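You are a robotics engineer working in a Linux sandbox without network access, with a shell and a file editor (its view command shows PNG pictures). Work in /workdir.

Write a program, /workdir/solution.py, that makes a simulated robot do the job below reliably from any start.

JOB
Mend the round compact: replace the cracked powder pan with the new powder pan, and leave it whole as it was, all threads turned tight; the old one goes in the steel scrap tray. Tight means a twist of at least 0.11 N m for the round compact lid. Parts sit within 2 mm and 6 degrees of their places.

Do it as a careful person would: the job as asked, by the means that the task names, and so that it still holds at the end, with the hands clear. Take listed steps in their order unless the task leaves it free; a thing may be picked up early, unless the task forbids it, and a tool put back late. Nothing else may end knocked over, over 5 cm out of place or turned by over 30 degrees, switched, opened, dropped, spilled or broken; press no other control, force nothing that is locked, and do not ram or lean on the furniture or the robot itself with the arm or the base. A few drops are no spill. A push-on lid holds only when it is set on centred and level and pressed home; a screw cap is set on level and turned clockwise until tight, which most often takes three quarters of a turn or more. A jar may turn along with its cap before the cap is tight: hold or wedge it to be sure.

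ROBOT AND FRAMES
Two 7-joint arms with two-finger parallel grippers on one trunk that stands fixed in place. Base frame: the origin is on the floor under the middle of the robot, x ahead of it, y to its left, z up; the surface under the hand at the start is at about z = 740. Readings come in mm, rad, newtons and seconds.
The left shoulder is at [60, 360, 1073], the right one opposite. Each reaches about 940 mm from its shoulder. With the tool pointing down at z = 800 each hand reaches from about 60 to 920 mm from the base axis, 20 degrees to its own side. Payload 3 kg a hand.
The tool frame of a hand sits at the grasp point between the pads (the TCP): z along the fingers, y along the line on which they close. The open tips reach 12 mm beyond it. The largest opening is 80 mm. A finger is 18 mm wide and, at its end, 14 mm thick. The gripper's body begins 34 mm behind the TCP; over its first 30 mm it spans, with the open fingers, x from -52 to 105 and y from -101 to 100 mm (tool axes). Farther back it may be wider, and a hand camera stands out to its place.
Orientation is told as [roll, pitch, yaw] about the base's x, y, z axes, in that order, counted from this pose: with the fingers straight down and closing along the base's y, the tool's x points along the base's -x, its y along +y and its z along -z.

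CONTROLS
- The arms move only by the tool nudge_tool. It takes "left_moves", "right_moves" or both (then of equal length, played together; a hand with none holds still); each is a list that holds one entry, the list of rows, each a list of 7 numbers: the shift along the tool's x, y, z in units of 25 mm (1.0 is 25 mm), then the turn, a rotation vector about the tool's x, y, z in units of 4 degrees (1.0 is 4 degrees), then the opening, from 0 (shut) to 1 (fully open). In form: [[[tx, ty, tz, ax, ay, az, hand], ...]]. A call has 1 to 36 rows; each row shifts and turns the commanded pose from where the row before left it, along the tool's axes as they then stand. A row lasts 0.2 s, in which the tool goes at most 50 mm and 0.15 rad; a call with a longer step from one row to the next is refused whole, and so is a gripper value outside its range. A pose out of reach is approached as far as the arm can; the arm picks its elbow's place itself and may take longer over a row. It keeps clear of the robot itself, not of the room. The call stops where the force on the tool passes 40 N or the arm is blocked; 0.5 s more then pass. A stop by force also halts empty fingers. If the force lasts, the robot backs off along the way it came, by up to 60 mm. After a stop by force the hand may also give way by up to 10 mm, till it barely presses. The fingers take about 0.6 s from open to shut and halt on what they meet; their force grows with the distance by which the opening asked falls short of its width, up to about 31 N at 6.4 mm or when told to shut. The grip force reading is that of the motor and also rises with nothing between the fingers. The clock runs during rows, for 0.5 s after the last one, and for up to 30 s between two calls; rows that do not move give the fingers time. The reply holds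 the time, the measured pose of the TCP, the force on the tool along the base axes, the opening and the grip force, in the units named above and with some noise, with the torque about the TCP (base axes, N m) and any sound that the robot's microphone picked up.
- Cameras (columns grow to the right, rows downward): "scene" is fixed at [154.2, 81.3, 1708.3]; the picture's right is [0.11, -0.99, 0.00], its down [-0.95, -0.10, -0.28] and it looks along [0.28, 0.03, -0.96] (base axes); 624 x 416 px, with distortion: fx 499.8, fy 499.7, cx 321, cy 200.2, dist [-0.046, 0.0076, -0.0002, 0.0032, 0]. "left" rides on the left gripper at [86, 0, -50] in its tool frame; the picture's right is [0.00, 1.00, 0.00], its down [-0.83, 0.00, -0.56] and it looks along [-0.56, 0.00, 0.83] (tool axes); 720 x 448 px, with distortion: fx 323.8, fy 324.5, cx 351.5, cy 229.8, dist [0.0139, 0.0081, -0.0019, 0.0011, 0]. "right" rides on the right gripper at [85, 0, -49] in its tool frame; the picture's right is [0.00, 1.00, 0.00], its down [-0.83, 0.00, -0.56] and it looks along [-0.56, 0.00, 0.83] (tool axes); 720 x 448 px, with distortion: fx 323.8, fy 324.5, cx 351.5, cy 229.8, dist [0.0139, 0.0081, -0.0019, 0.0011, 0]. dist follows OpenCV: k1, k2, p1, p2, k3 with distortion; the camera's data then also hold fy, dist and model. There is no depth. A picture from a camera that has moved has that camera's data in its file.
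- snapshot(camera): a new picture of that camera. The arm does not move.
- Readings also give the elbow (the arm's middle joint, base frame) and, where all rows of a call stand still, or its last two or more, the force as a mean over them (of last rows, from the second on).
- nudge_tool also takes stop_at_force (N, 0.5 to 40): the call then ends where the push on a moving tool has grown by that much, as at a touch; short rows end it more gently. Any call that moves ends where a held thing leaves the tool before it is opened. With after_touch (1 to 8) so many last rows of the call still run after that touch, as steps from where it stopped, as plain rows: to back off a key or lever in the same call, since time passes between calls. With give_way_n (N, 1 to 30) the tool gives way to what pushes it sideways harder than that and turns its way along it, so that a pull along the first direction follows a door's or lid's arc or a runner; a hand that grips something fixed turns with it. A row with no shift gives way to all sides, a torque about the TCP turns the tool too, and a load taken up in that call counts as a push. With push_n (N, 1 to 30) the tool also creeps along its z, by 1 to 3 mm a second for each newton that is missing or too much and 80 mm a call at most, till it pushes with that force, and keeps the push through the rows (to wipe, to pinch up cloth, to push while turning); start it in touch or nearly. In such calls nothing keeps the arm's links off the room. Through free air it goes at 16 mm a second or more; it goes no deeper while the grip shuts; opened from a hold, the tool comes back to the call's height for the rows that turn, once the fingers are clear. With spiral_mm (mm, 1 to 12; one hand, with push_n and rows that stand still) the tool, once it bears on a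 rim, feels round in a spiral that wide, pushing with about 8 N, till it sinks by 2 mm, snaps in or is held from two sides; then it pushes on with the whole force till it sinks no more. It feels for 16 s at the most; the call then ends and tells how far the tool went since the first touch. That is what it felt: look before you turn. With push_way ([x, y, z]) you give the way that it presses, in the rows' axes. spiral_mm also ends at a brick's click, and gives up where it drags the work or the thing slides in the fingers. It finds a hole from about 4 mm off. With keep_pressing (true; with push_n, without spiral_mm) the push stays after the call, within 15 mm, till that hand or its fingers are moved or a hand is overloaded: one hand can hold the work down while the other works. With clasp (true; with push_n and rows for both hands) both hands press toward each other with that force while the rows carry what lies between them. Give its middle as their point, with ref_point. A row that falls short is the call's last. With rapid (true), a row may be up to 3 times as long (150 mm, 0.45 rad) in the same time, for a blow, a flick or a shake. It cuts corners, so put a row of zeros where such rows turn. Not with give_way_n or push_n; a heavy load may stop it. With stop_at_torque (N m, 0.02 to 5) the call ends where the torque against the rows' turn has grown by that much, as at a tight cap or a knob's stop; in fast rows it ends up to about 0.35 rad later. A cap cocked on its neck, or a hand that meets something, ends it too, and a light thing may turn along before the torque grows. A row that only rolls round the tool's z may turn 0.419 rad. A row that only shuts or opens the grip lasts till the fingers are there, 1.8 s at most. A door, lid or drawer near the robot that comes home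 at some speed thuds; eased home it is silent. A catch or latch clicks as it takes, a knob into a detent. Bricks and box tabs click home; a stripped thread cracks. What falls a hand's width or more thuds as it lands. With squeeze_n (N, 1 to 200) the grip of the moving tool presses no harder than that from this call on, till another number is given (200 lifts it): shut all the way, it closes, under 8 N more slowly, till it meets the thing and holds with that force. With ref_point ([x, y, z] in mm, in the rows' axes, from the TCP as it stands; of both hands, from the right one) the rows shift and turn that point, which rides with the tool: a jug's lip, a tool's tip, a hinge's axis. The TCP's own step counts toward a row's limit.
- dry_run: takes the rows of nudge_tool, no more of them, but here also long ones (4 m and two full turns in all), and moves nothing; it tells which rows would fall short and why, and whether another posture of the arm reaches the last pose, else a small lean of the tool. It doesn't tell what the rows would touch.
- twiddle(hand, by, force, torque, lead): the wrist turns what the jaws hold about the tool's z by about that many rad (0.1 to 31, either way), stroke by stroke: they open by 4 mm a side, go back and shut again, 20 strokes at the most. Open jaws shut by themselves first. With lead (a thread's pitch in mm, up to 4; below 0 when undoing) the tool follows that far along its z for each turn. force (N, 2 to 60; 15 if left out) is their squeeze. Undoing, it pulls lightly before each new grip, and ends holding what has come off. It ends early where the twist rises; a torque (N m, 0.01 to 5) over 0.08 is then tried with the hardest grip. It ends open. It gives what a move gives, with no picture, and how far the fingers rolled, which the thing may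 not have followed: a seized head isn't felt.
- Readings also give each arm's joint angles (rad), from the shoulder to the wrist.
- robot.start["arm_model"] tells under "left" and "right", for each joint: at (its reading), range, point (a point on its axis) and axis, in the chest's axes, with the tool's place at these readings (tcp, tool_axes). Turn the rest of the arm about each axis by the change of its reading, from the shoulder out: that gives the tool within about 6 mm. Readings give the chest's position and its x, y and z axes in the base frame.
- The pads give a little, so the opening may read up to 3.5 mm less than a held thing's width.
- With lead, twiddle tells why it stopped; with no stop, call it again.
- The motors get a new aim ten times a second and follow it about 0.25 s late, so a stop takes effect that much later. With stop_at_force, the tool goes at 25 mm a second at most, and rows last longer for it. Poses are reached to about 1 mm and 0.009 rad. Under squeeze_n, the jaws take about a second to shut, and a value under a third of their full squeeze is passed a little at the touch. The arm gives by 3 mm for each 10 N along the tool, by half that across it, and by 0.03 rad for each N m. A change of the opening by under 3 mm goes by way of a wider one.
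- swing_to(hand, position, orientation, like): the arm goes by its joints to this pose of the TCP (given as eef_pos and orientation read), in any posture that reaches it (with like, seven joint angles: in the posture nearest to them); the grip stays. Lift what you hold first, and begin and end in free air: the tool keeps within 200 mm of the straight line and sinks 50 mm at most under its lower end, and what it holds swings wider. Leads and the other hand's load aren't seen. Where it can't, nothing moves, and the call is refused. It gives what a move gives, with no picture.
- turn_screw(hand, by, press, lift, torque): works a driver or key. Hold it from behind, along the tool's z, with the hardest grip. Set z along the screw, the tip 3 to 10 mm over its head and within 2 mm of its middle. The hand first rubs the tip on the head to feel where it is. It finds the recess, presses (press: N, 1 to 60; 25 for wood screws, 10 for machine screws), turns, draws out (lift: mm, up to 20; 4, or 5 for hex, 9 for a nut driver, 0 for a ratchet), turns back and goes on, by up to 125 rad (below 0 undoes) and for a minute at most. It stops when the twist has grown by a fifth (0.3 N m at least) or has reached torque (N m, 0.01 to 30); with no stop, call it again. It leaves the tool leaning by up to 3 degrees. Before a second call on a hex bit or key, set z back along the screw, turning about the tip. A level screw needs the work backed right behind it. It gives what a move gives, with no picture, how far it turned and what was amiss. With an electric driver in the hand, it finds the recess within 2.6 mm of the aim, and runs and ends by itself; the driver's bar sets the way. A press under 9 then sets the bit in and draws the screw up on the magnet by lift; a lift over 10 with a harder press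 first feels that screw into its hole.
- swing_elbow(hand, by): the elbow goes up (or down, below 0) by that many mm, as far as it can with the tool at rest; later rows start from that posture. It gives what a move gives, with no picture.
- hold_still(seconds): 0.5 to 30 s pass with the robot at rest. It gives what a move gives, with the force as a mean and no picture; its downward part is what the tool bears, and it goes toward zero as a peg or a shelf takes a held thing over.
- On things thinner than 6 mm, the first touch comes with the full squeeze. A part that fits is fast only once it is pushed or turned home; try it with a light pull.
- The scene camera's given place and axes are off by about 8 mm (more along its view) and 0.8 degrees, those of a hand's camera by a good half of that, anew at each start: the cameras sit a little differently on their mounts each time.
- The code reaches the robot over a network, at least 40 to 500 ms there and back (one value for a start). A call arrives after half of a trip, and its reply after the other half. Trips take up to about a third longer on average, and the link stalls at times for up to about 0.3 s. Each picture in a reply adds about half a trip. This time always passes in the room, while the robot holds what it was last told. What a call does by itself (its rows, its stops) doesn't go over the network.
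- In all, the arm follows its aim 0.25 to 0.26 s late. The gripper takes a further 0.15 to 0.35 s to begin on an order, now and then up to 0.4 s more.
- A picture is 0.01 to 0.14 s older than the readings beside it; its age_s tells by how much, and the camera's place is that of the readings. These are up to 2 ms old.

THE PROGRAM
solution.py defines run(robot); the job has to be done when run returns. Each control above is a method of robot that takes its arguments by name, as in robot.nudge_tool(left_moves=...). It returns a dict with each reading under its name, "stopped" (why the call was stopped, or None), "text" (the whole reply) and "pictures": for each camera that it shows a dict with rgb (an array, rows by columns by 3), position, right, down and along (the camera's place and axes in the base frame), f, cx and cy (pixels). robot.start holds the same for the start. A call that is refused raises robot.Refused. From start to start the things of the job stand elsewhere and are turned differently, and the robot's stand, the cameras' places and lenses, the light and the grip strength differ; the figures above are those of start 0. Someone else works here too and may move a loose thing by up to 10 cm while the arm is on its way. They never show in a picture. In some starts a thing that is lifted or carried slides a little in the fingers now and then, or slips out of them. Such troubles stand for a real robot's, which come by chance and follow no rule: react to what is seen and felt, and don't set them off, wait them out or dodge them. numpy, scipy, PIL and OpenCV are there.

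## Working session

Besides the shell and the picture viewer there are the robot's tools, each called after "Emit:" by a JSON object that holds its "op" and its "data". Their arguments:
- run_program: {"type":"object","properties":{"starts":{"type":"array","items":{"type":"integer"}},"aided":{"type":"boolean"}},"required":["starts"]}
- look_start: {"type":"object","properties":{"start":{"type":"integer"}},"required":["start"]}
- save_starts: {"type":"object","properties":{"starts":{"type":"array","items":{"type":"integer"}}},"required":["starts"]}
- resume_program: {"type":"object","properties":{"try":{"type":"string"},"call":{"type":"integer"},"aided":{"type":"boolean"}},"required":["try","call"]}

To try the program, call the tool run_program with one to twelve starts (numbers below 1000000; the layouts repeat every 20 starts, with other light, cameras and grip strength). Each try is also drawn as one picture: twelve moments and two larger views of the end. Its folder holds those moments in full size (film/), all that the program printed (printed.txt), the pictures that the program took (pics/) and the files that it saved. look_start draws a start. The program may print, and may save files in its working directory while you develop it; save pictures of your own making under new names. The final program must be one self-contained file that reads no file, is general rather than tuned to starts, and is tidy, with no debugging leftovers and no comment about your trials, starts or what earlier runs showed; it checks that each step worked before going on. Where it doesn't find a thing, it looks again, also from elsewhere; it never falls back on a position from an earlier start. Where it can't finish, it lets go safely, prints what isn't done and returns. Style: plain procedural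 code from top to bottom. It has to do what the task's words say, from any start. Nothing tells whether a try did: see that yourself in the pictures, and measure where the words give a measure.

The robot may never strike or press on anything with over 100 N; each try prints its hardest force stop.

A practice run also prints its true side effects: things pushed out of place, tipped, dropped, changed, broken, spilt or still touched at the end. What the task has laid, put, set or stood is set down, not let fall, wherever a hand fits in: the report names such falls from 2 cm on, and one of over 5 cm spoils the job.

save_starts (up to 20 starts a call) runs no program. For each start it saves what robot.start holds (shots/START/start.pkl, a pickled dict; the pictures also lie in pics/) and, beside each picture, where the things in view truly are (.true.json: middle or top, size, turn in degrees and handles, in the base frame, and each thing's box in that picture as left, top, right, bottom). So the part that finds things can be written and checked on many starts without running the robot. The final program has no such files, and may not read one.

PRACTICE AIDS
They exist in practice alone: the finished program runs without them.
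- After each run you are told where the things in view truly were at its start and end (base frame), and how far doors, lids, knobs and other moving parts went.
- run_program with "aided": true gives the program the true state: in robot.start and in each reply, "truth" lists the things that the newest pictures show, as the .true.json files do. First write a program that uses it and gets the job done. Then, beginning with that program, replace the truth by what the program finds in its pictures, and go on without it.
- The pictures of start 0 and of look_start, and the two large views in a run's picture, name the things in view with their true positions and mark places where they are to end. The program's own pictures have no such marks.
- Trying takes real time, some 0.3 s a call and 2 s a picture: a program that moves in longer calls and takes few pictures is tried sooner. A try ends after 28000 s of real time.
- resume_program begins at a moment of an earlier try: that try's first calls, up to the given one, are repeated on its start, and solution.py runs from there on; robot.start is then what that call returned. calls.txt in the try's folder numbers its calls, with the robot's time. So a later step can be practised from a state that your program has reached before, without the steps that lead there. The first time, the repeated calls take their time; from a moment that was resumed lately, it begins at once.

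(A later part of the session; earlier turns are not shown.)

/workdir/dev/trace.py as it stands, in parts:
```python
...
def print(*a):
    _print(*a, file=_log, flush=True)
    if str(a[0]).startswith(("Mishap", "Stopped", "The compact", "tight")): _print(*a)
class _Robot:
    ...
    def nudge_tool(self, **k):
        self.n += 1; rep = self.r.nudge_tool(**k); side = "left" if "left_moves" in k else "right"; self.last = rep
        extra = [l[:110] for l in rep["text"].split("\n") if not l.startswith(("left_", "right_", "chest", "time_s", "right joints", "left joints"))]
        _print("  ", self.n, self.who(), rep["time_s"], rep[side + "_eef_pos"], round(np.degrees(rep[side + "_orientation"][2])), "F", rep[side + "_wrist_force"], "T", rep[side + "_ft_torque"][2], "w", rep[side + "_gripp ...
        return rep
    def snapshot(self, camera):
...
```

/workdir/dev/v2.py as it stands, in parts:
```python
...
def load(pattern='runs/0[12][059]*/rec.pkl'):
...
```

```bash
cd /workdir; cut -c1-200 runs/026_start1/trace.txt | grep -v "^   [0-9]* .*\(travel\|settle\|let_go\)" | head -330
```

```text
   1 survey>fly 2.0 [479.8, 190.5, 1070.6] 0 F [1.4, 0.5, 0.2] T 0.0 w 80.0 0.1
      truth round compact base [378.0, -9.0, 760.0] tilt 0
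      truth new powder pan [391.0, -160.0, 758.0] tilt 0
      truth round compact lid [378.0, -9.0, 780.0] tilt 0
      truth steel scrap tray [497.0, 64.0, 759.0] tilt 0
   2 survey>look picture 0
   3 survey>fly 5.2 [479.0, -189.9, 1070.0] 0 F [0.1, -1.2, 0.3] T -0.03 w 79.7 0.2
   4 survey>look picture 1
   5 fly 12.4 [379.5, 479.3, 1068.3] 0 F [0.2, -0.3, 0.0] T -0.01 w 80.0 0.0
   8 calibrate>look picture 2
      note lid [382.5  -7.1 764. ] err [4.5 1.9 0. ]
   11 calibrate>look picture 3
   13 calibrate>look picture 4
   15 calibrate>look picture 5
   18 calibrate>look picture 6
   21 calibrate>look picture 7
   23 calibrate>feel_top>sink>shift 48.6 [377.1, -8.9, 814.1] 90 F [0.4, 0.1, 0.7] T -0.01 w 25.7 0.0
   27 calibrate>feel_top>touch>shift 53.9 [378.0, -8.8, 808.3] 90 F [-0.5, 0.3, 0.8] T -0.03 w 25.7 0.1 stopped in row 7 (right hand): the force on the tool changed by as much as was asked; the comman
   30 take_off>find>look_down>look picture 8
      note lid [378.3  -8.9 764. ] err [0.3 0.1 0. ]
   32 take_off>unscrew>stand_on_lid>find>look_down>look picture 9
      note lid [378.2  -8.8 764. ] err [0.2 0.2 0. ]
   33 take_off>unscrew>stand_on_lid>fly 64.4 [378.1, -8.3, 821.4] 0 F [1.5, 1.4, 0.0] T -0.02 w 25.7 0.0
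   35 take_off>unscrew>stand_on_lid>feel_top>sink>shift 69.1 [378.4, -8.5, 813.5] -50 F [0.4, -0.7, 0.5] T -0.01 w 25.7 0.0
   36 take_off>unscrew>stand_on_lid>feel_top>touch>shift 71.2 [378.8, -9.1, 808.5] -50 F [-0.5, 0.2, 0.3] T -0.01 w 25.7 0.1 stopped in row 7 (right hand): the force on the tool changed by as much as 
   37 take_off>unscrew>stay 72.8 [379.3, -8.4, 808.0] -50 F [-5.7, -5.1, 24.0] T -0.02 w 25.7 0.0
   38 take_off>unscrew>roll 74.9 [380.0, -7.4, 808.0] -14 F [-3.2, -2.6, 25.6] T 0.01 w 25.7 0.1
   39 take_off>unscrew>roll 79.5 [379.7, -8.2, 810.0] -110 F [-0.9, -0.1, 16.3] T 0.03 w 25.7 0.3
unscrew 300 1.7
   40 take_off>unscrew>ease>shift 80.5 [379.9, -8.5, 810.3] -110 F [1.7, -0.8, 3.8] T 0.01 w 25.7 0.4
      truth round compact base [380.0, -7.0, 760.0] tilt 0
      truth round compact lid [380.0, -7.0, 782.0] tilt 0
   44 take_off>unscrew>stand_on_lid>find>look_down>look picture 10
      note lid [380.2  -7.2 765.7] err [ 0.2 -0.2 -0.3]
   45 take_off>unscrew>stand_on_lid>fly 97.2 [380.7, -5.6, 820.8] 0 F [0.3, 0.0, -0.1] T -0.02 w 25.7 0.0
   47 take_off>unscrew>stand_on_lid>feel_top>sink>shift 101.8 [380.3, -7.8, 814.7] -50 F [0.1, -0.4, 0.1] T 0.01 w 25.7 0.0
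   48 take_off>unscrew>stand_on_lid>feel_top>touch>shift 103.9 [380.2, -7.8, 810.6] -50 F [0.1, -0.4, 1.2] T 0.0 w 25.7 0.2 stopped in row 6 (right hand): the force on the tool changed by as much as w
   49 take_off>unscrew>roll 109.1 [380.8, -6.6, 811.6] -110 F [-1.3, -2.2, 16.2] T 0.04 w 25.8 0.1
unscrew 600 3.3
   50 take_off>unscrew>ease>shift 110.2 [380.4, -6.9, 811.9] -110 F [0.9, 0.2, 3.2] T 0.0 w 25.8 0.1
      truth round compact lid [381.0, -6.0, 784.0] tilt 0
   54 take_off>lift_out>pick>find>look_down>look picture 11
      note lid [381.   -6.4 767.3] err [ 0.  -0.4 -0.7]
   58 take_off>lift_out>pick>sink>shift 131.9 [380.9, -6.1, 790.8] 0 F [-0.2, 0.1, -0.4] T -0.02 w 75.1 0.1
   59 take_off>lift_out>pick>stay 133.8 [380.9, -6.1, 790.9] 0 F [-0.3, 0.5, -0.4] T 0.02 w 57.7 38.1
   60 take_off>lift_out>pick>look picture 12
in hand lid [-0.7 -0.1  0. ]
   61 take_off>lift_out>pick>fly 135.9 [380.4, -6.7, 819.1] 0 F [-0.3, -0.2, -0.7] T -0.04 w 57.7 38.0
      truth powder puff [381.0, -6.0, 785.0] tilt 0
      truth gold bezel [381.0, -6.0, 776.0] tilt 0
      truth round compact lid [433.0, -9.0, 812.0] tilt 0
   63 take_off>lift_out>look_down>look picture 13
      note puff [381.2  -6.2 779. ] err [ 0.2 -0.2  0. ]
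   65 take_off>park>shift 145.1 [355.7, 93.1, 784.4] -15 F [-0.4, 0.8, 0.3] T 0.01 w 57.7 38.5
   66 take_off>park>touch>shift 147.8 [355.2, 93.6, 774.9] -15 F [0.5, -0.3, -0.3] T -0.01 w 57.7 37.9 stopped in row 10 (right hand): the force on the tool changed by as much as was asked; the comman
      truth round compact lid [355.0, 94.0, 768.0] tilt 0
   71 take_off>park>release>look picture 14
released lid 0.46 1.0
   72 take_off>park>release>fly 155.9 [355.7, 92.9, 822.0] -15 F [-0.2, 0.9, -0.8] T 0.0 w 75.1 0.0
   74 take_off>find>look_down>look picture 15
      note puff [380.9  -6.3 779. ] err [-0.1 -0.3  0. ]
   76 take_off>lift_out>pick>find>look_down>look picture 16
      note puff [380.8  -6.4 779. ] err [-0.2 -0.4  0. ]
   79 take_off>lift_out>pick>sink>shift 166.3 [381.0, -6.8, 795.3] 0 F [0.2, 0.1, -0.8] T 0.02 w 58.1 0.1
   80 take_off>lift_out>pick>stay 168.2 [381.1, -6.7, 795.5] 0 F [0.7, 0.6, 0.1] T 0.05 w 40.0 37.6
   81 take_off>lift_out>pick>look picture 17
in hand puff [-2.2  0.5  0. ]
   82 take_off>lift_out>pick>fly 170.3 [381.3, -7.3, 805.6] 0 F [-0.5, 0.3, -0.5] T 0.02 w 40.0 37.6
      truth powder puff [436.0, -6.0, 796.0] tilt 0
      truth cracked powder pan [381.0, -6.0, 770.0] tilt 0
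   84 take_off>lift_out>look_down>look picture 18
      note bezel [380.8  -6.2 769. ] err [-0.2 -0.2  0. ]
   86 take_off>park>shift 178.0 [457.5, -74.5, 777.3] 0 F [0.1, -0.2, -0.2] T -0.04 w 40.0 38.4
   87 take_off>park>touch>shift 180.8 [457.2, -73.9, 768.0] 0 F [1.1, 0.6, -0.3] T -0.03 w 40.0 38.1 stopped in row 10 (right hand): the force on the tool changed by as much as was asked; the commande
      truth powder puff [458.0, -75.0, 757.0] tilt 0
   92 take_off>park>release>look picture 19
released puff 0.52 1.0
   93 take_off>park>release>fly 188.8 [457.4, -74.8, 822.9] 0 F [-0.2, 0.4, 0.1] T -0.02 w 58.2 0.1
   95 take_off>find>look_down>look picture 20
      note bezel [381.   -6.3 769. ] err [ 0.  -0.3  0. ]
   97 take_off>lift_out>pick>find>look_down>look picture 21
      note bezel [381.   -6.1 769. ] err [ 0.  -0.1  0. ]
   100 take_off>lift_out>pick>sink>shift 199.7 [381.1, -5.3, 782.5] -15 F [-0.7, 0.0, 0.4] T -0.06 w 66.4 0.0
   103 take_off>lift_out>pick>stay 205.0 [381.4, -6.5, 784.1] -15 F [-0.2, 0.8, -1.0] T -0.01 w 48.5 4.5
   104 take_off>lift_out>pick>stay 207.8 [382.0, -6.0, 781.2] -15 F [-1.8, -2.4, 12.5] T 0.0 w 48.9 3.9
   105 take_off>lift_out>pick>stay 209.6 [382.1, -5.8, 781.2] -15 F [-0.7, -1.5, 14.8] T -0.01 w 48.3 36.2 heard: pop
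   106 take_off>lift_out>pick>shift 211.0 [381.5, -6.4, 783.3] -15 F [-0.2, 0.4, -0.7] T -0.01 w 48.3 36.2
      truth gold bezel [381.0, -6.0, 778.0] tilt 0
   107 take_off>lift_out>pick>look picture 22
in hand bezel [-0.5  0.1  0. ]
   108 take_off>lift_out>pick>fly 213.1 [381.6, -6.5, 801.8] -15 F [0.8, 0.0, -0.4] T -0.01 w 48.3 35.6
      truth gold bezel [433.0, -20.0, 796.0] tilt 0
   110 take_off>lift_out>look_down>look picture 23
      note cracked pan [380.9  -6.3 764. ] err [-0.1 -0.3  0. ]
   112 take_off>park>shift 221.6 [335.7, -86.8, 773.4] 0 F [1.1, -0.2, -0.1] T 0.01 w 48.3 36.3
   113 take_off>park>touch>shift 224.2 [334.9, -87.0, 764.5] 0 F [-0.8, -0.5, 0.3] T 0.01 w 48.3 36.1 stopped in row 9 (right hand): the force on the tool changed by as much as was asked; the commande
      truth gold bezel [334.0, -87.0, 758.0] tilt 0
   118 take_off>park>release>look picture 24
released bezel 1.0 1.0
   119 take_off>park>release>fly 232.6 [335.7, -87.3, 821.8] 0 F [0.6, -0.7, 0.0] T 0.01 w 66.5 0.0
   122 scrap>find_tray>look picture 25
   125 scrap>lift_out>pick>find>look_down>look picture 26
      note cracked pan [380.8  -6.3 764. ] err [-0.2 -0.3  0. ]
   128 scrap>lift_out>pick>sink>shift 248.8 [380.2, -6.3, 782.7] 0 F [0.0, 0.1, 1.1] T -0.02 w 56.3 0.0
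   129 scrap>lift_out>pick>stay 250.7 [380.2, -6.4, 782.6] 0 F [0.3, 0.0, -0.2] T -0.01 w 38.4 37.9
   130 scrap>lift_out>pick>look picture 27
in hand cracked pan [0.3 0.1 0. ]
   131 scrap>lift_out>pick>fly 252.8 [380.5, -6.6, 808.0] 0 F [0.5, 0.1, -1.0] T -0.01 w 38.4 37.7
      truth cracked powder pan [437.0, -6.0, 797.0] tilt 1
   133 scrap>lift_out>look_down>look picture 28
      note base [381.5  -5.8 752. ] err [0.5 0.2 0. ]
   135 scrap>sink>shift 260.7 [496.8, 62.8, 781.1] -30 F [-0.2, -1.2, 0.1] T 0.0 w 38.4 37.9
   136 scrap>touch>shift 263.0 [495.8, 62.6, 774.7] -30 F [0.7, 0.7, -0.2] T -0.05 w 38.4 37.7 stopped in row 7 (right hand): the force on the tool changed by as much as was asked; the commanded pose 
      truth cracked powder pan [496.0, 62.0, 762.0] tilt 0
   141 scrap>release>look picture 29
released cracked pan 0.93 1.0
   142 scrap>release>fly 271.3 [495.6, 63.4, 822.0] -30 F [1.3, 0.2, -0.7] T 0.02 w 50.4 0.0
   144 scrap>find>look_down>look picture 30
      note cracked pan [496.5  62.5 756.1] err [0.5 0.5 0.1]
   147 scrap>find_tray>look picture 31
   150 put_in>seat>find>look_down>look picture 32
      note base [381.2  -5.6 752. ] err [0.2 0.4 0. ]
   152 put_in>seat>pick>find>look_down>look picture 33
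      note new pan [ 391.5 -159.9  752. ] err [0.5 0.1 0. ]
   154 put_in>seat>pick>sink>shift 295.0 [391.1, -160.3, 770.2] 0 F [-0.7, 0.3, -0.7] T -0.01 w 56.0 0.1
   155 put_in>seat>pick>stay 296.6 [391.3, -160.0, 770.5] 0 F [-0.3, -0.3, -0.6] T 0.01 w 38.3 38.1
   156 put_in>seat>pick>look picture 34
in hand new pan [ 0.1 -0.5 -0. ]
   157 put_in>seat>pick>fly 298.9 [390.8, -160.9, 807.9] 0 F [0.1, 0.1, 0.3] T -0.01 w 38.3 37.5
      truth new powder pan [437.0, -6.0, 796.0] tilt 0
   159 put_in>seat>look_down>look picture 35
      note base [381.8  -6.1 752. ] err [ 0.8 -0.1  0. ]
   161 put_in>seat>sink>shift 307.3 [382.4, -6.1, 790.6] 0 F [1.0, 0.2, 0.0] T 0.0 w 38.3 38.0
      truth new powder pan [381.0, -5.0, 779.0] tilt 0
   166 put_in>seat>has_slid>look picture 36
slid? new pan 72 63
   167 put_in>seat>touch>shift 314.9 [381.1, -5.7, 782.3] 0 F [0.5, -0.5, 0.3] T -0.01 w 38.5 38.3 stopped in row 10 (right hand): the force on the tool changed by as much as was asked; the commanded 
touched new pan [-0.5  0.4 -0.2]
   168 put_in>seat>stay 316.9 [381.4, -5.4, 782.2] 0 F [-0.4, -0.3, 4.5] T 0.02 w 38.5 38.1
pressed new pan [-0.2  0.7 -0.3] 
      truth new powder pan [381.0, -6.0, 770.0] tilt 0
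   174 put_in>seat>release>look picture 37
released new pan 0.97 1.0
   175 put_in>seat>release>fly 326.1 [381.7, -6.3, 820.6] 0 F [0.0, 0.9, -0.2] T -0.01 w 55.8 0.0
   177 put_in>find>look_down>look picture 38
      note new pan [381.5  -5.7 764. ] err [0.5 0.3 0. ]
centred new pan [-0.3 -0.3 12. ]
   179 put_in>seat>find>look_down>look picture 39
      note new pan [381.3  -5.7 764. ] err [0.3 0.3 0. ]
   181 put_in>seat>pick>find>look_down>look picture 40
      note bezel [334.2 -87.  752.2] err [0.2 0.  0.2]
   183 put_in>seat>pick>sink>shift 339.3 [333.9, -86.7, 767.1] 0 F [-0.3, -0.5, -0.2] T 0.01 w 65.5 0.1
   184 put_in>seat>pick>stay 341.3 [333.9, -86.8, 767.1] 0 F [0.5, 0.3, 0.3] T 0.0 w 47.8 38.2
   185 put_in>seat>pick>look picture 41
in hand bezel [-0.4  0.2 -0. ]
   186 put_in>seat>pick>fly 343.5 [334.4, -86.4, 804.1] 0 F [-0.2, 0.8, 0.5] T 0.01 w 47.8 37.3
      truth gold bezel [435.0, -20.0, 796.0] tilt 0
   188 put_in>seat>look_down>look picture 42
      note new pan [381.3  -5.8 764. ] err [0.3 0.2 0. ]
   190 put_in>seat>sink>shift 350.5 [381.3, -5.3, 796.4] -15 F [0.2, 0.8, 0.1] T 0.0 w 47.8 38.3
      truth gold bezel [382.0, -6.0, 788.0] tilt 0
   191 put_in>seat>has_slid>look picture 43
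slid? bezel 43 37
   192 put_in>seat>touch>shift 354.4 [381.2, -5.5, 783.9] -15 F [-0.2, 0.1, -0.4] T 0.0 w 47.8 38.2 heard: snap stopped in row 12 (right hand): the force on the tool changed by as much as was asked; t
touched bezel [0.2 0.2 0. ]
   193 put_in>seat>stay 356.4 [381.5, -5.0, 783.5] -15 F [-0.9, -2.4, 14.4] T -0.02 w 47.8 38.2
pressed bezel [ 0.5  0.7 -0.4] heard: snap
      truth gold bezel [382.0, -5.0, 776.0] tilt 0
   199 put_in>seat>release>look picture 44
released bezel 0.95 1.0
   200 put_in>seat>release>fly 365.8 [380.6, -5.1, 819.1] -15 F [0.7, -0.6, 0.1] T -0.02 w 66.4 0.1
   202 put_in>find>look_down>look picture 45
      note bezel [382.3  -5.2 769. ] err [ 0.3 -0.2  0. ]
   204 put_in>seat>find>look_down>look picture 46
      note bezel [382.4  -5.6 769. ] err [ 0.4 -0.6  0. ]
   206 put_in>seat>pick>find>look_down>look picture 47
      note puff [458.1 -74.1 751.5] err [ 0.1  0.9 -0.5]
   208 put_in>seat>pick>sink>shift 378.6 [458.5, -74.1, 768.2] 0 F [-0.5, 0.4, -0.6] T -0.02 w 58.4 0.0
   209 put_in>seat>pick>stay 380.6 [458.6, -74.1, 768.4] 0 F [-0.2, 0.4, -0.2] T 0.02 w 40.3 38.0
      truth powder puff [458.0, -74.0, 758.0] tilt 1
   210 put_in>seat>pick>look picture 48
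in hand puff [-3.2 -0.1 -0. ]
   211 put_in>seat>pick>fly 382.8 [457.9, -74.2, 806.3] 0 F [0.5, -0.3, 0.4] T -0.01 w 40.3 37.5
      truth powder puff [437.0, -5.0, 796.0] tilt 1
   213 put_in>seat>look_down>look picture 49
      note bezel [382.1  -5.6 769. ] err [ 0.1 -0.6  0. ]
   215 put_in>seat>sink>shift 389.0 [382.3, -6.1, 803.3] 0 F [-0.2, -0.9, 0.3] T -0.02 w 40.3 37.6
      truth powder puff [381.0, -6.0, 793.0] tilt 1
   216 put_in>seat>has_slid>look picture 50
slid? puff 37 34
   217 put_in>seat>touch>shift 392.0 [383.0, -6.2, 795.2] 0 F [0.1, 0.6, 0.0] T -0.02 w 40.3 37.8 stopped in row 8 (right hand): the force on the tool changed by as much as was asked; the commanded po
touched puff [ 0.4 -0.6 -0.7]
   218 put_in>seat>stay 394.1 [383.2, -5.9, 795.1] 0 F [-0.1, -1.0, 2.3] T 0.02 w 40.3 37.9
pressed puff [ 0.6 -0.3 -0.8] 
      truth powder puff [382.0, -6.0, 785.0] tilt 0
   224 put_in>seat>release>look picture 51
released puff 0.55 1.0
   225 put_in>seat>release>fly 403.4 [382.9, -6.5, 822.2] 0 F [0.6, 0.2, -0.5] T 0.0 w 57.6 0.0
   227 put_in>find>look_down>look picture 52
      note puff [382.4  -6.1 779. ] err [ 0.4 -0.1  0. ]
centred puff [-1.3 -0.4 10. ]
   229 close>find>look_down>look picture 53
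      note lid [356.   94.2 751.3] err [ 1.   0.2 -0.7]
   231 close>seat>find>look_down>look picture 54
      note puff [382.7  -6.  779. ] err [ 0.7 -0.   0. ]
   233 close>seat>pick>find>look_down>look picture 55
      note lid [355.8  93.9 751.3] err [ 0.8 -0.1 -0.7]
   236 close>seat>pick>sink>shift 420.2 [356.6, 93.3, 775.4] -15 F [-0.9, -0.3, 0.7] T -0.02 w 74.8 0.0
   238 close>seat>pick>stay 423.3 [355.7, 94.0, 775.7] -15 F [0.0, 0.6, -0.5] T 0.0 w 57.7 38.2
   239 close>seat>pick>look picture 56
in hand lid [-0.6  0.2 -0. ]
   240 close>seat>pick>fly 425.4 [355.8, 93.7, 820.1] -15 F [0.8, 0.4, -0.2] T -0.02 w 57.7 38.1
      truth round compact lid [438.0, -5.0, 812.0] tilt 0
   242 close>seat>look_down>look picture 57
      note puff [382.8  -5.9 779. ] err [0.8 0.1 0. ]
   245 close>seat>sink>shift 433.5 [382.8, -5.4, 818.1] 0 F [0.3, -0.1, -0.9] T 0.02 w 57.7 37.5
      truth round compact lid [384.0, -6.0, 811.0] tilt 0
   250 close>seat>has_slid>look picture 58
slid? lid 72 72
   251 close>seat>touch>shift 441.9 [384.0, -6.5, 804.8] 0 F [-1.1, 0.1, 0.5] T 0.02 w 57.6 38.1 stopped in row 13 (right hand): the force on the tool changed by as much as was asked; the commanded po
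touched lid [ 0.4 -0.8 12.7]
   252 close>seat>stay 443.9 [383.5, -6.4, 793.1] 0 F [-0.5, 0.7, -0.8] T 0.03 w 57.6 37.7
pressed lid [-0.1 -0.7  1. ] 
      truth round compact base [383.0, -7.0, 760.0] tilt 0
      truth new powder pan [384.0, -7.0, 770.0] tilt 0
      truth round compact lid [383.0, -7.0, 784.0] tilt 0
   257 close>seat>release>look picture 59
released lid 0.35 1.0
   258 close>seat>release>fly 451.8 [382.6, -7.3, 822.0] 0 F [-0.3, 0.8, 0.1] T 0.02 w 75.2 0.2
   260 close>stand_on_lid>find>look_down>look picture 60
      note lid [383.8  -6.9 767.8] err [ 0.8  0.1 -0.2]
   261 close>stand_on_lid>fly 455.3 [385.0, -7.3, 821.7] 0 F [0.0, 0.2, -0.4] T -0.01 w 75.2 0.1
   264 close>stand_on_lid>feel_top>sink>shift 469.7 [383.7, -6.2, 816.5] -113 F [-0.1, 0.3, -0.3] T 0.0 w 26.3 0.0
   268 close>stand_on_lid>feel_top>touch>shift 474.9 [383.5, -7.1, 812.3] -113 F [1.0, -0.2, 0.9] T -0.01 w 26.3 0.1 stopped in row 6 (right hand): the force on the tool changed by as much as was aske
   269 close>stay 476.4 [383.7, -6.7, 812.0] -113 F [-1.5, -2.5, 11.9] T 0.02 w 26.4 0.6
   270 close>roll 483.0 [384.6, -5.8, 810.1] -8 F [0.2, -0.4, 12.9] T -0.05 w 26.4 0.1
screw 45 1.8
   271 close>ease>shift 484.1 [384.1, -6.0, 810.4] -8 F [2.2, 2.1, 5.2] T -0.03 w 26.4 0.5
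      truth round compact lid [384.0, -6.0, 782.0] tilt 0
   274 close>stand_on_lid>find>look_down>look picture 61
      note lid [384.5  -6.1 765.8] err [ 0.5 -0.1 -0.2]
   275 close>stand_on_lid>fly 489.1 [385.6, -6.2, 821.7] 0 F [-0.2, -0.9, -0.2] T -0.04 w 26.3 0.1
   278 close>stand_on_lid>feel_top>sink>shift 503.4 [384.3, -5.7, 815.0] -114 F [0.2, -0.1, -0.4] T 0.03 w 26.3 0.1
   279 close>stand_on_lid>feel_top>touch>shift 505.5 [384.5, -6.1, 810.5] -114 F [-0.5, 0.3, 0.7] T 0.0 w 26.3 0.0 stopped in row 6 (right hand): the force on the tool changed by as much as was asked;
   280 close>stay 506.9 [384.6, -5.9, 810.2] -114 F [-1.2, -1.1, 11.0] T -0.03 w 26.4 0.9
   281 close>roll 513.6 [385.0, -4.8, 808.4] -9 F [0.0, 0.3, 10.8] T 0.03 w 26.4 1.0
screw 45 0.1
   282 close>ease>shift 514.7 [385.2, -4.6, 808.5] -9 F [0.6, 0.5, 4.2] T 0.0 w 26.4 0.1
      truth round compact lid [385.0, -5.0, 780.0] tilt 0
   285 close>stand_on_lid>find>look_down>look picture 62
      note lid [385.4  -4.9 764.1] err [0.4 0.1 0.1]
   286 close>stand_on_lid>fly 519.7 [385.2, -4.6, 821.7] 0 F [-0.5, 0.0, 0.5] T 0.03 w 26.3 0.3
   289 close>stand_on_lid>feel_top>sink>shift 533.9 [385.8, -5.0, 813.4] -116 F [-0.2, 0.4, 0.4] T -0.01 w 26.3 0.0
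   290 close>stand_on_lid>feel_top>touch>shift 536.1 [386.0, -5.1, 808.7] -116 F [-0.1, -0.5, 1.0] T -0.01 w 26.4 0.3 stopped in row 7 (right hand): the force on the tool changed by as much as was ask
   291 close>stay 537.5 [386.1, -4.9, 808.5] -116 F [-0.3, -0.4, 10.4] T 0.0 w 26.4 0.3
   292 close>roll 539.0 [385.9, -4.8, 808.5] -133 F [-0.2, -0.2, 2.1] T 0.01 w 26.4 0.6 stopped in row 4 (right hand): the torque grew by the amount asked; the commanded pose is now the measured one
screw 283 0.2
   293 close>stay 540.6 [386.7, -4.3, 807.9] -133 F [-4.7, -5.6, 25.6] T 0.01 w 26.4 0.2
   294 close>roll 541.9 [386.7, -4.4, 808.4] -134 F [-0.8, 0.3, 0.7] T 0.03 w 26.3 0.1 stopped in row 3 (right hand): the torque grew by the amount asked; the commanded pose is now the measured one
tight 24 True 0.03 282 -0.4
The compact is mended and the cracked pan is in the scrap tray.
```

View /workdir/runs/026_start1/film.png

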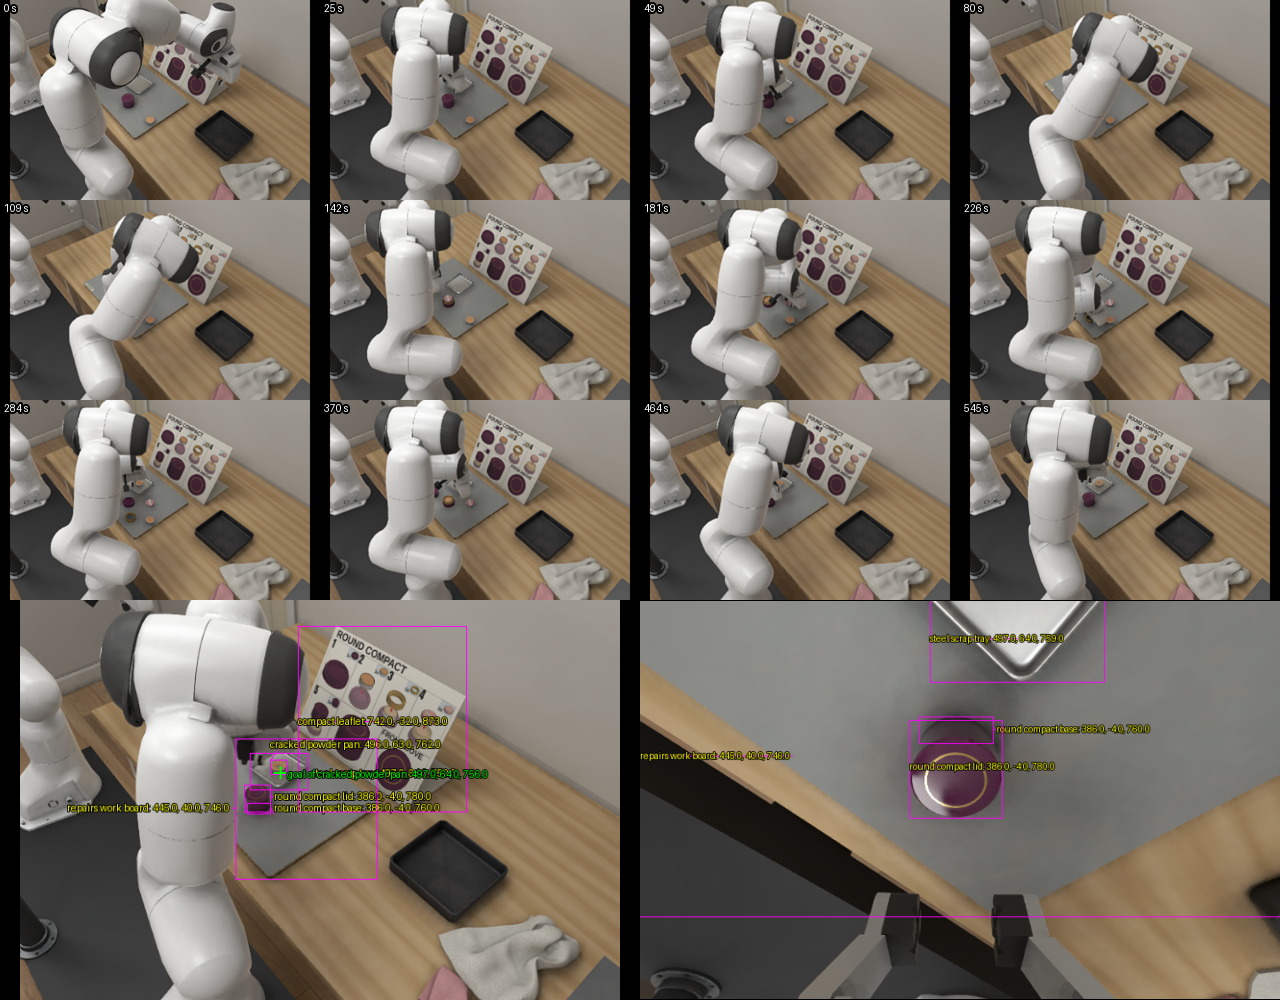

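```bash
cd /workdir; for r in 022 023 024 025; do echo == $r; cut -c1-170 runs/${r}_start12/printed.txt | tail -32; done; cat dev/e3.py | head -60
```

```text
== 022
start 64.9 [364.8, -3.9, 791.7] [-0.4, -0.2, -0.2] 57.1 37.9 ["left joints allow a turn about the tool's z of: [5.236, -1.92]"]
open 66.2 [365.7, -3.4, 791.6] [0.8, 0.2, 0.5] 76.0 0.0 ["left joints allow a turn about the tool's z of: [5.236, -1.92]"]
[('base', [366.0, 5.0, 760.0], 0), (' lid', [366.0, 5.0, 784.0], 0)]
wait 67.9 [365.6, -3.4, 791.6] [-0.6, -0.4, -0.9] 76.0 0.0 ["left joints allow a turn about the tool's z of: [5.236, -1.92]"]
up 68.8 [365.1, -3.6, 795.9] [0.1, 0.0, 0.3] 76.0 0.1 ["left joints allow a turn about the tool's z of: [5.236, -1.92]"]
[('base', [366.0, 5.0, 760.0], 0), (' lid', [366.0, 5.0, 784.0], 0)]
up 70.1 [366.1, -3.1, 801.7] [-0.1, 0.8, 0.4] 76.0 0.1 ["left joints allow a turn about the tool's z of: [5.236, -1.92]"]
[('base', [366.0, 5.0, 760.0], 0), (' lid', [366.0, 5.0, 784.0], 0)]
up 71.4 [366.2, -3.1, 806.3] [0.6, -0.6, -0.3] 76.0 0.0 ["left joints allow a turn about the tool's z of: [5.236, -1.92]"]
[('base', [366.0, 5.0, 760.0], 0), (' lid', [366.0, 5.0, 784.0], 0)]
== 023
start 64.9 [364.8, -3.9, 791.7] [-0.4, -0.2, -0.2] 57.1 37.9 []
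[('base', [365.0, -4.0, 761.0], 0), (' lid', [365.0, -4.0, 784.0], 0)]
open 66.7 [365.6, -3.5, 791.6] [0.6, 0.0, 0.5] 57.2 12.1 []
[('base', [366.0, -4.0, 761.0], 0), (' lid', [366.0, -4.0, 784.0], 0)]
open 68.5 [365.7, -3.5, 791.6] [-0.6, -0.3, -0.8] 58.8 0.4 []
[('base', [365.0, -3.0, 760.0], 0), (' lid', [365.0, -3.0, 784.0], 0)]
open 70.0 [365.6, -3.5, 791.6] [0.5, 0.0, 0.0] 63.0 0.1 []
[('base', [365.0, -3.0, 760.0], 0), (' lid', [365.0, -3.0, 784.0], 0)]
open 71.7 [365.3, -3.0, 791.5] [-0.6, 0.6, -0.3] 66.9 0.0 []
[('base', [365.0, -3.0, 760.0], 0), (' lid', [365.0, -3.0, 784.0], 0)]
open 73.2 [365.3, -3.0, 791.6] [0.0, 0.1, 0.3] 75.9 0.1 []
[('base', [365.0, -3.0, 760.0], 0), (' lid', [365.0, -3.0, 784.0], 0)]
== 024
open 67.2 [365.7, -3.3, 791.6] [0.8, 0.2, 0.5] 76.1 0.0 []
[('base', [365.0, -1.0, 760.0], 0), (' lid', [365.0, -1.0, 784.0], 0)]
[76] 72.7 [365.2, -3.6, 791.6] [-0.5, -0.6, 0.6] 76.4 0.1 []
[('base', [365.0, 5.0, 760.0], 0), (' lid', [365.0, 5.0, 784.0], 0)]
[76] 78.4 [365.4, -4.0, 791.5] [-0.3, 0.8, 0.6] 76.2 0.0 []
[('base', [365.0, -4.0, 760.0], 0), (' lid', [365.0, -4.0, 784.0], 0)]
[76] 84.1 [365.5, -4.2, 791.5] [-0.7, 0.8, 2.1] 75.8 0.1 []
[('base', [365.0, 5.0, 760.0], 0), (' lid', [365.0, 5.0, 784.0], 0)]
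[55, 59, 63, 76] 90.8 [365.7, -4.5, 791.5] [0.6, -0.6, -0.5] 75.9 0.1 []
[('base', [365.0, -2.0, 760.0], 0), (' lid', [365.0, -2.0, 784.0], 0)]
== 025
200 786 783.8 [0, 0, 0, 0]
200 789 786.9 [0, 0, 0, 0]
200 792 789.7 [1, 0, 1, 0]
200 795 793.4 [0, 0, 0, 0]
200 798 795.9 [0, 0, 0, 0]
200 802 799.3 [0, 0, 0, 0]
15 792 789.8 [0, 0, 0, 0]
200 792 789.7 [-1, 0, 0, 0]
8 792 789.7 [0, 0, 0, 0]
T = {}
def LOG(*a): pass
LID, BASE = 'round compact lid', 'round compact base'
def C(n): return np.array(T[n]['centre'], float)
def tell(arm, tag, pic=True):
    if pic: T.update({x['name']: x for x in arm.robot.snapshot(camera=arm.side)['truth'] if 'centre' in x})
    print(tag, round(arm.yaw), 'z %.1f F %.0f T %.2f w %.0f' % (arm.pos[2] - GIVE * 0, arm.load, arm.twist, arm.width), 'S' if arm.stopped else '', arm.heard, *(('lid', T[LID]['yaw'], 'base', T[BASE]['yaw'], C(BASE)[:2] - arm.pos[:2].round(), C(LID)[2]) if pic else ())); arm.heard = ''
def onto(arm, yaw):
    move(arm, [*arm.aim[:2], 817], step=5); arm.opening = 26
    move(arm, [*C(LID)[:2], 817], yaw, turn=22); align(arm, C(LID)[:2])
    move(arm, arm.aim - 12 * UP, step=2.5, stop_at_force=3)
def run(robot):
    T.update({x['name']: x for x in robot.start['truth'] if 'centre' in x})
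    arms = {s: new_arm(robot, s) for s in ('left', 'right')}
    c = C(LID); side = 'left' if c[1] > -20 else 'right'; arm = arms[side]; sg = 1 if side == 'right' else -1
    move(arms['left' if side == 'right' else 'right'], [380, 480 * sg, 1070], 0, 0)
    move(arm, [*c[:2], 900], 0); move(arm, [*c[:2], 830]); tell(arm, 'start')
    lo, hi = wrist_span(arm)
    for k in range(3):
        onto(arm, lo); move(arm, rows=4, push_n=20); tell(arm, 'on', False)
        if k == 0:
            for j in range(2): move(arm, yaw=arm.yaw + 12, rows=2, push_n=20); tell(arm, 'ccw', False)
        move(arm, yaw=lo + (290 if k < 2 else 120), turn=14, push_n=20 if k == 0 else 12); tell(arm, 'ccw')
    move(arm, [*arm.aim[:2], 817], step=5); arm.opening = 76; move(arm, [*C(LID)[:2], 817], 0, turn=22)
    move(arm, [*C(LID)[:2], 791.5], step=5); grip(arm, 0); move(arm, arm.aim + 12 * UP, step=5); tell(arm, 'lifted')
    move(arm, arm.aim - 16 * UP, step=1.25, stop_at_force=2.5); move(arm, rows=4, push_n=6); tell(arm, 'set', False); move(arm, [*arm.aim[:2], arm.pos[2]]); grip(arm, 76); tell(arm, 'free')
    for k in range(3):
        onto(arm, hi); move(arm, rows=3, push_n=12); tell(arm, 'on', False)
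        move(arm, yaw=hi - 260, turn=10, push_n=12, stop_at_torque=0.08); tell(arm, 'cw')
        if arm.stopped: break
    move(arm, rows=4, push_n=20)
    for j in range(4): move(arm, yaw=arm.yaw - 9, rows=2, push_n=20); tell(arm, 'tight', j % 2)
    move(arm, arm.aim + 40 * UP, step=5); tell(arm, 'end')
```

```bash
cd /workdir; grep -n "in hand\|note\|Mishap\|pop" runs/026_start8/trace.txt | cut -c1-170; cat > dev/recmont.py <<'E'
import sys,pickle,cv2,numpy as np
run,idx,cols=sys.argv[1],sys.argv[2],int(sys.argv[3])
sc=float(sys.argv[4]) if len(sys.argv)>4 else 0.7
import glob
R=pickle.load(open(glob.glob(f'runs/*{run}/rec.pkl')[-1],'rb'))
if idx=='l':
    print([(i,r['tag']) for i,r in enumerate(R)]); sys.exit()
ims=[]
for i in eval(idx):
    rgb=R[i]['pic']['rgb']
    if rgb.ndim<3: rgb=cv2.imdecode(rgb,1)
    im=cv2.resize(np.ascontiguousarray(rgb[:,:,::-1]),None,fx=sc,fy=sc,interpolation=cv2.INTER_AREA)
    cv2.putText(im,f"{i} {R[i]['tag'][-50:]}",(4,14),0,0.45,(0,255,255),1); ims.append(im)
while len(ims)%cols: ims.append(ims[0]*0)
cv2.imwrite('pics/v.png',np.vstack([np.hstack(ims[i:i+cols]) for i in range(0,len(ims),cols)]))
E
python3 - <<'E'
import pickle
R=pickle.load(open('/workdir/runs/026_start1/rec.pkl','rb'))
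for i in (2,9,10,11,58,59,60,61,62):
    t=R[i]['truth']; print(i,R[i]['tag'],{k:{q:v[q] for q in v if q in('yaw','turn','turned','centre')} for k,v in t.items() if 'round' in k})
print(R[62]['truth']['round compact lid'])
E
```

```text
13:      note lid [ 640.  -148.6  764. ] err [-5.   1.4  0. ]
35:      note lid [ 645.5 -150.6  764.1] err [ 0.5 -0.6  0.1]
38:      note lid [ 645.5 -150.5  764.1] err [ 0.5 -0.5  0.1]
56:      note lid [ 647.5 -149.6  765.8] err [ 0.5 -0.6 -0.2]
73:      note lid [ 648.4 -148.7  767.3] err [ 0.4 -0.7 -0.7]
82:in hand lid [-0.4 -0.4 -0. ]
89:      note puff [ 648.1 -148.9  779.1] err [0.1 0.1 0.1]
103:      note puff [ 648.1 -148.9  779.1] err [0.1 0.1 0.1]
106:      note puff [ 648.1 -149.1  779.1] err [ 0.1 -0.1  0.1]
114:in hand puff [-4.1  0.3  0. ]
115:Mishap: the puff isn't in the middle of the fingers.
123:      note puff [ 648.1 -149.7  779.1] err [ 0.1 -0.7  0.1]
126:      note puff [ 648.  -149.4  779.1] err [-0.  -0.4  0.1]
134:in hand puff [-2.5  0.4  0. ]
140:      note bezel [ 648.  -149.   769.1] err [-0.  -0.   0.1]
154:      note bezel [ 648.5 -149.   769.1] err [0.5 0.  0.1]
157:      note bezel [ 648.4 -149.1  769.1] err [ 0.4 -0.1  0.1]
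170:   135 take_off>lift_out>pick>stay 207.3 [649.5, -148.0, 781.2] 0 F [-2.3, -2.2, 13.5] T 0.0 w 48.3 20.1 heard: pop
173:in hand bezel [ 6.  -0.2 -0. ]
174:Mishap: the bezel isn't in the middle of the fingers.
182:      note bezel [ 647.9 -148.6  769.1] err [-0.1 -0.6  0.1]
185:      note bezel [ 648.1 -148.5  769.1] err [ 0.1 -0.5  0.1]
193:   154 take_off>lift_out>pick>shift 232.7 [648.1, -148.3, 781.2] 0 F [1.6, 0.2, 2.6] T 0.01 w 48.2 20.0 heard: pop
195:in hand bezel [ 5.3 -0.6 -0. ]
196:Mishap: the bezel isn't in the middle of the fingers.
205:      note bezel [ 648.3 -148.4  769.1] err [ 0.3 -0.4  0.1]
208:      note bezel [ 648.3 -148.3  769.1] err [ 0.3 -0.3  0.1]
219:   176 take_off>lift_out>pick>shift 259.6 [648.6, -147.7, 781.3] 0 F [1.7, 0.0, 2.8] T -0.01 w 48.1 20.3 heard: pop
221:in hand bezel [ 5.2 -0.3 -0. ]
222:Mishap: the bezel isn't in the middle of the fingers.
231:      note bezel [ 648.8 -147.6  769.1] err [-0.2  0.4  0.1]
234:      note bezel [ 649.  -147.8  769.1] err [-0.   0.2  0.1]
243:   196 take_off>lift_out>pick>shift 284.3 [648.0, -147.4, 781.3] 0 F [-0.7, 0.0, 0.7] T -0.04 w 48.2 20.6 heard: pop
246:in hand bezel [ 6.5 -0.2 -0. ]
247:Mishap: the bezel isn't in the middle of the fingers.
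255:      note bezel [ 647.6 -147.4  769.1] err [-0.4 -0.4  0.1]
258:      note bezel [ 647.7 -147.5  769.1] err [-0.3 -0.5  0.1]
270:   218 take_off>lift_out>pick>shift 312.0 [648.7, -147.8, 781.4] 0 F [1.0, 0.5, 2.7] T 0.0 w 48.1 20.7 heard: pop
272:in hand bezel [ 5.7 -0.3 -0. ]
273:Mishap: the bezel isn't in the middle of the fingers.
275:   221 recover>let_go>stay 314.3 [647.9, -147.8, 781.4] 0 F [-0.3, 0.7, 0.1] T 0.02 w 48.2 5.9 heard: pop
2 calibrate>look {'round compact base': {'centre': [378.0, -9.0, 760.0], 'yaw': -121.0}, 'round compact lid': {'centre': [378.0, -9.0, 780.0], 'yaw': -121.0}}
9 take_off>unscrew>stand_on_lid>find>look_down>look {'round compact base': {'centre': [378.0, -9.0, 760.0], 'yaw': -121.0}, 'round compact lid': {'centre': [378.0, -9.0, 780.0], 'yaw': -121.0}}
10 take_off>unscrew>stand_on_lid>find>look_down>look {'round compact base': {'centre': [380.0, -7.0, 760.0], 'yaw': -119.0}, 'round compact lid': {'centre': [380.0, -7.0, 782.0], 'yaw': 178.0}}
11 take_off>lift_out>pick>find>look_down>look {'round compact base': {'centre': [381.0, -6.0, 760.0], 'yaw': -118.0}, 'round compact lid': {'centre': [381.0, -6.0, 784.0], 'yaw': 117.0}}
58 close>seat>has_slid>look {'round compact base': {'centre': [382.0, -5.0, 760.0], 'yaw': -118.0}, 'round compact lid': {'centre': [384.0, -6.0, 811.0], 'yaw': 118.0}}
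59 close>seat>release>look {'round compact base': {'centre': [383.0, -7.0, 760.0], 'yaw': -118.0}, 'round compact lid': {'centre': [383.0, -7.0, 784.0], 'yaw': 119.0}}
60 close>stand_on_lid>find>look_down>look {'round compact base': {'centre': [383.0, -7.0, 760.0], 'yaw': -118.0}, 'round compact lid': {'centre': [383.0, -7.0, 784.0], 'yaw': 119.0}}
61 close>stand_on_lid>find>look_down>look {'round compact base': {'centre': [384.0, -6.0, 760.0], 'yaw': -118.0}, 'round compact lid': {'centre': [384.0, -6.0, 782.0], 'yaw': -135.0}}
62 close>stand_on_lid>find>look_down>look {'round compact base': {'centre': [385.0, -5.0, 760.0], 'yaw': -119.0}, 'round compact lid': {'centre': [385.0, -5.0, 780.0], 'yaw': -29.0}}
{'name': 'round compact lid', 'centre': [385.0, -5.0, 780.0], 'size': [59.0, 59.0, 32.0], 'yaw': -29.0, 'tilt': 0, 'foot_top_z': [764.0, 796.0]}
```

```bash
cd /workdir; cat > solution.py <<'E'
import numpy as np
def run(robot):
    side='right'
    def go(tag, turn, n, still, pic=True, **k):
        rows=[[0,0,0,0,0,turn/max(n,1)/4,26/80]]*n+[[0,0,0,0,0,0,26/80]]*still
        r=robot.nudge_tool(right_moves=[rows],**k)
        s=''
        if pic:
            T={x['name']:x for x in robot.snapshot(camera=side)['truth']}
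            s=(T['round compact lid']['yaw'],T['round compact base']['yaw'],T['round compact lid']['yaw']-T['round compact base']['yaw'])
        print(tag,turn,'yaw %.1f'%np.degrees(r[side+'_orientation'][2]),'z',r[side+'_eef_pos'][2],'F',r[side+'_wrist_force'][2],'T',r[side+'_ft_torque'][2],s,'S' if r['stopped'] else '', [l for l in r['text'].split('\n') if 'heard' in l])
        return r
    r=go('push',0,0,4,push_n=24)
    print(r['text'])
    for i in range(12): go('cw',4,3,4,push_n=24)
    for i in range(8): go('ccw',-3,3,4,push_n=28)
E
```

```text
(no output)
```

Emit:
{"op": "resume_program", "data": {"try": "026_start1", "call": 291, "aided": true}}

```text
start 1: the program ran to its end; ended at 587 s after 42 calls; force stops 0; side effects: pot lid is still touched; picture: runs/027_start1/film.png
truly, at the start (base frame, mm): round compact base middle [378.0, -9.0, 760.0], turned -121.0 degrees; new powder pan middle [391.0, -160.0, 758.0], turned 150.0 degrees; round compact lid middle [378.0, -9.0, 780.0], turned -121.0 degrees; scrap tray top [497.0, 64.0, 756.0], turned -172.0 degrees; black sock tray middle [585.0, -425.0, 757.0], turned -90.0 degrees; steel scrap tray middle [497.0, 64.0, 759.0], turned -172.0 degrees; repairs work board middle [445.0, 40.0, 746.0], turned -90.0 degrees; compact leaflet middle [742.0, -32.0, 873.0], turned -89.0 degrees; white guest towel middle [546.0, -650.0, 757.0]
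truly, at the end (base frame, mm): round compact base middle [387.0, -2.0, 760.0], turned -127.0 degrees; round compact lid middle [387.0, -2.0, 780.0], turned -52.0 degrees; scrap tray top [497.0, 64.0, 756.0], turned -172.0 degrees; repairs work board middle [445.0, 40.0, 746.0], turned -90.0 degrees; steel scrap tray middle [497.0, 64.0, 759.0], turned -172.0 degrees; compact leaflet middle [742.0, -32.0, 873.0], turned -89.0 degrees
push 0 yaw -116.1 z 808.2 F 23.5 T 0.07 (-30.0, -126.0, 96.0)  []
time_s: 531.3
left_eef_pos: [379.3, 478.8, 1068.5]
left_orientation: [0.0, 0.0, 0.002]
left_wrist_force: [0.2, -0.1, -0.5]
left_mean force: [0.22, -0.15, -0.13]
left_ft_torque: [0.01, -0.04, 0.01]
left_gripper_width: 80.0
left_finger_force: 0.0
left_joint angles: [-0.051, -0.681, -0.283, 2.686, -0.195, 1.124, -0.185]
left_elbow: [-77.9, 376.9, 1366.2]
right_eef_pos: [386.8, -4.5, 808.2]
right_orientation: [0.002, 0.0, -2.026]
right_wrist_force: [-2.5, -3.8, 23.5]
right_mean force: [-2.11, -3.23, 22.03]
right_ft_torque: [-0.06, 0.1, 0.07]
right_gripper_width: 25.7
right_finger_force: 0.3
right_joint angles: [-0.033, 0.49, 0.764, 2.396, -0.757, 0.497, -2.894]
right_elbow: [263.2, -309.3, 1323.4]
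right joints allow a turn about the tool's z of: [6.283, -1.047]
chest position: [-0.4, 0.1, 1072.9]
chest axes: [[1.0, 0.0, 0.0003], [0.0, 1.0, 0.0001], [-0.0003, -0.0001, 1.0]]
cw 4 yaw -120.0 z 808.1 F 23.3 T -0.03 (-34.0, -126.0, 92.0)  []
cw 4 yaw -124.1 z 808.0 F 23.9 T 0.01 (-38.0, -126.0, 88.0)  []
cw 4 yaw -128.1 z 808.1 F 23.8 T 0.03 (-42.0, -127.0, 85.0)  []
cw 4 yaw -132.0 z 808.1 F 23.0 T 0.0 (-46.0, -127.0, 81.0)  []
cw 4 yaw -135.8 z 808.1 F 23.0 T 0.02 (-49.0, -128.0, 79.0)  []
cw 4 yaw -140.0 z 808.1 F 23.3 T 0.0 (-54.0, -129.0, 75.0)  []
cw 4 yaw -143.8 z 808.0 F 25.2 T 0.05 (-57.0, -130.0, 73.0)  []
cw 4 yaw -148.1 z 808.0 F 23.2 T 0.03 (-62.0, -131.0, 69.0)  []
cw 4 yaw -151.7 z 808.0 F 22.2 T 0.05 (-65.0, -132.0, 67.0)  []
cw 4 yaw -155.9 z 808.0 F 23.2 T 0.04 (-69.0, -133.0, 64.0)  []
cw 4 yaw -159.8 z 807.9 F 25.5 T 0.03 (-73.0, -134.0, 61.0)  []
cw 4 yaw -164.0 z 808.0 F 24.3 T 0.03 (-75.0, -136.0, 61.0)  []
ccw -3 yaw -161.0 z 807.9 F 26.0 T -0.02 (-72.0, -135.0, 63.0)  []
ccw -3 yaw -157.9 z 807.9 F 28.5 T -0.01 (-69.0, -134.0, 65.0)  []
ccw -3 yaw -155.1 z 807.9 F 27.5 T -0.02 (-66.0, -133.0, 67.0)  []
ccw -3 yaw -152.1 z 807.9 F 28.7 T -0.06 (-63.0, -132.0, 69.0)  []
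ccw -3 yaw -148.8 z 807.9 F 27.7 T -0.03 (-60.0, -131.0, 71.0)  []
ccw -3 yaw -146.1 z 808.0 F 28.4 T -0.04 (-57.0, -129.0, 72.0)  []
ccw -3 yaw -143.1 z 808.0 F 27.7 T -0.04 (-55.0, -128.0, 73.0)  []
ccw -3 yaw -140.2 z 808.0 F 24.2 T -0.04 (-52.0, -127.0, 75.0)  []
```

```bash
cd /workdir; cat > solution.py <<'E'
import numpy as np
def run(robot):
    side='right'
    def go(tag, turn, n, still, pic=True, dz=0, **k):
        rows=[[0,0,dz/max(n,1)/25,0,0,turn/max(n,1)/4,26/80]]*n+[[0,0,0,0,0,0,26/80]]*still
        r=robot.nudge_tool(right_moves=[rows],**k)
        s=''
        if pic:
            T={x['name']:x for x in robot.snapshot(camera=side)['truth']}
            s=(T['round compact lid']['yaw'],T['round compact base']['yaw'],T['round compact lid']['yaw']-T['round compact base']['yaw'])
        print(tag,'yaw %.1f'%np.degrees(r[side+'_orientation'][2]),'z',r[side+'_eef_pos'][2],'F',r[side+'_wrist_force'][2],'T',r[side+'_ft_torque'][2],s,'S' if r['stopped'] else '', *[l for l in r['text'].split('\n') if 'heard' in l])
        return r
    go('up',0,3,0,dz=-15,pic=False); go('roll',-100,8,0,pic=False)
    go('push',0,0,6,push_n=30)
    for thr in (0.05,0.08,0.11,0.14,0.18,0.22):
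        go('push',0,0,4,push_n=30,pic=False)
        r=go('ccw %.2f'%thr,-8,8,0,push_n=30,stop_at_torque=thr)
        if not r['stopped']: break
    go('ccw',-50,8,0,push_n=30)
    for thr in (0.05,0.07,0.09,0.11,0.13,0.15,0.18,0.21,0.25,0.3):
        robot.nudge_tool(right_moves=[[[0,0,0,0,0,0,26/80]]*4],push_n=30)
        r=go('cw %.2f'%thr,30,30,0,push_n=30,stop_at_torque=thr)
E
```

```text
(no output)
```

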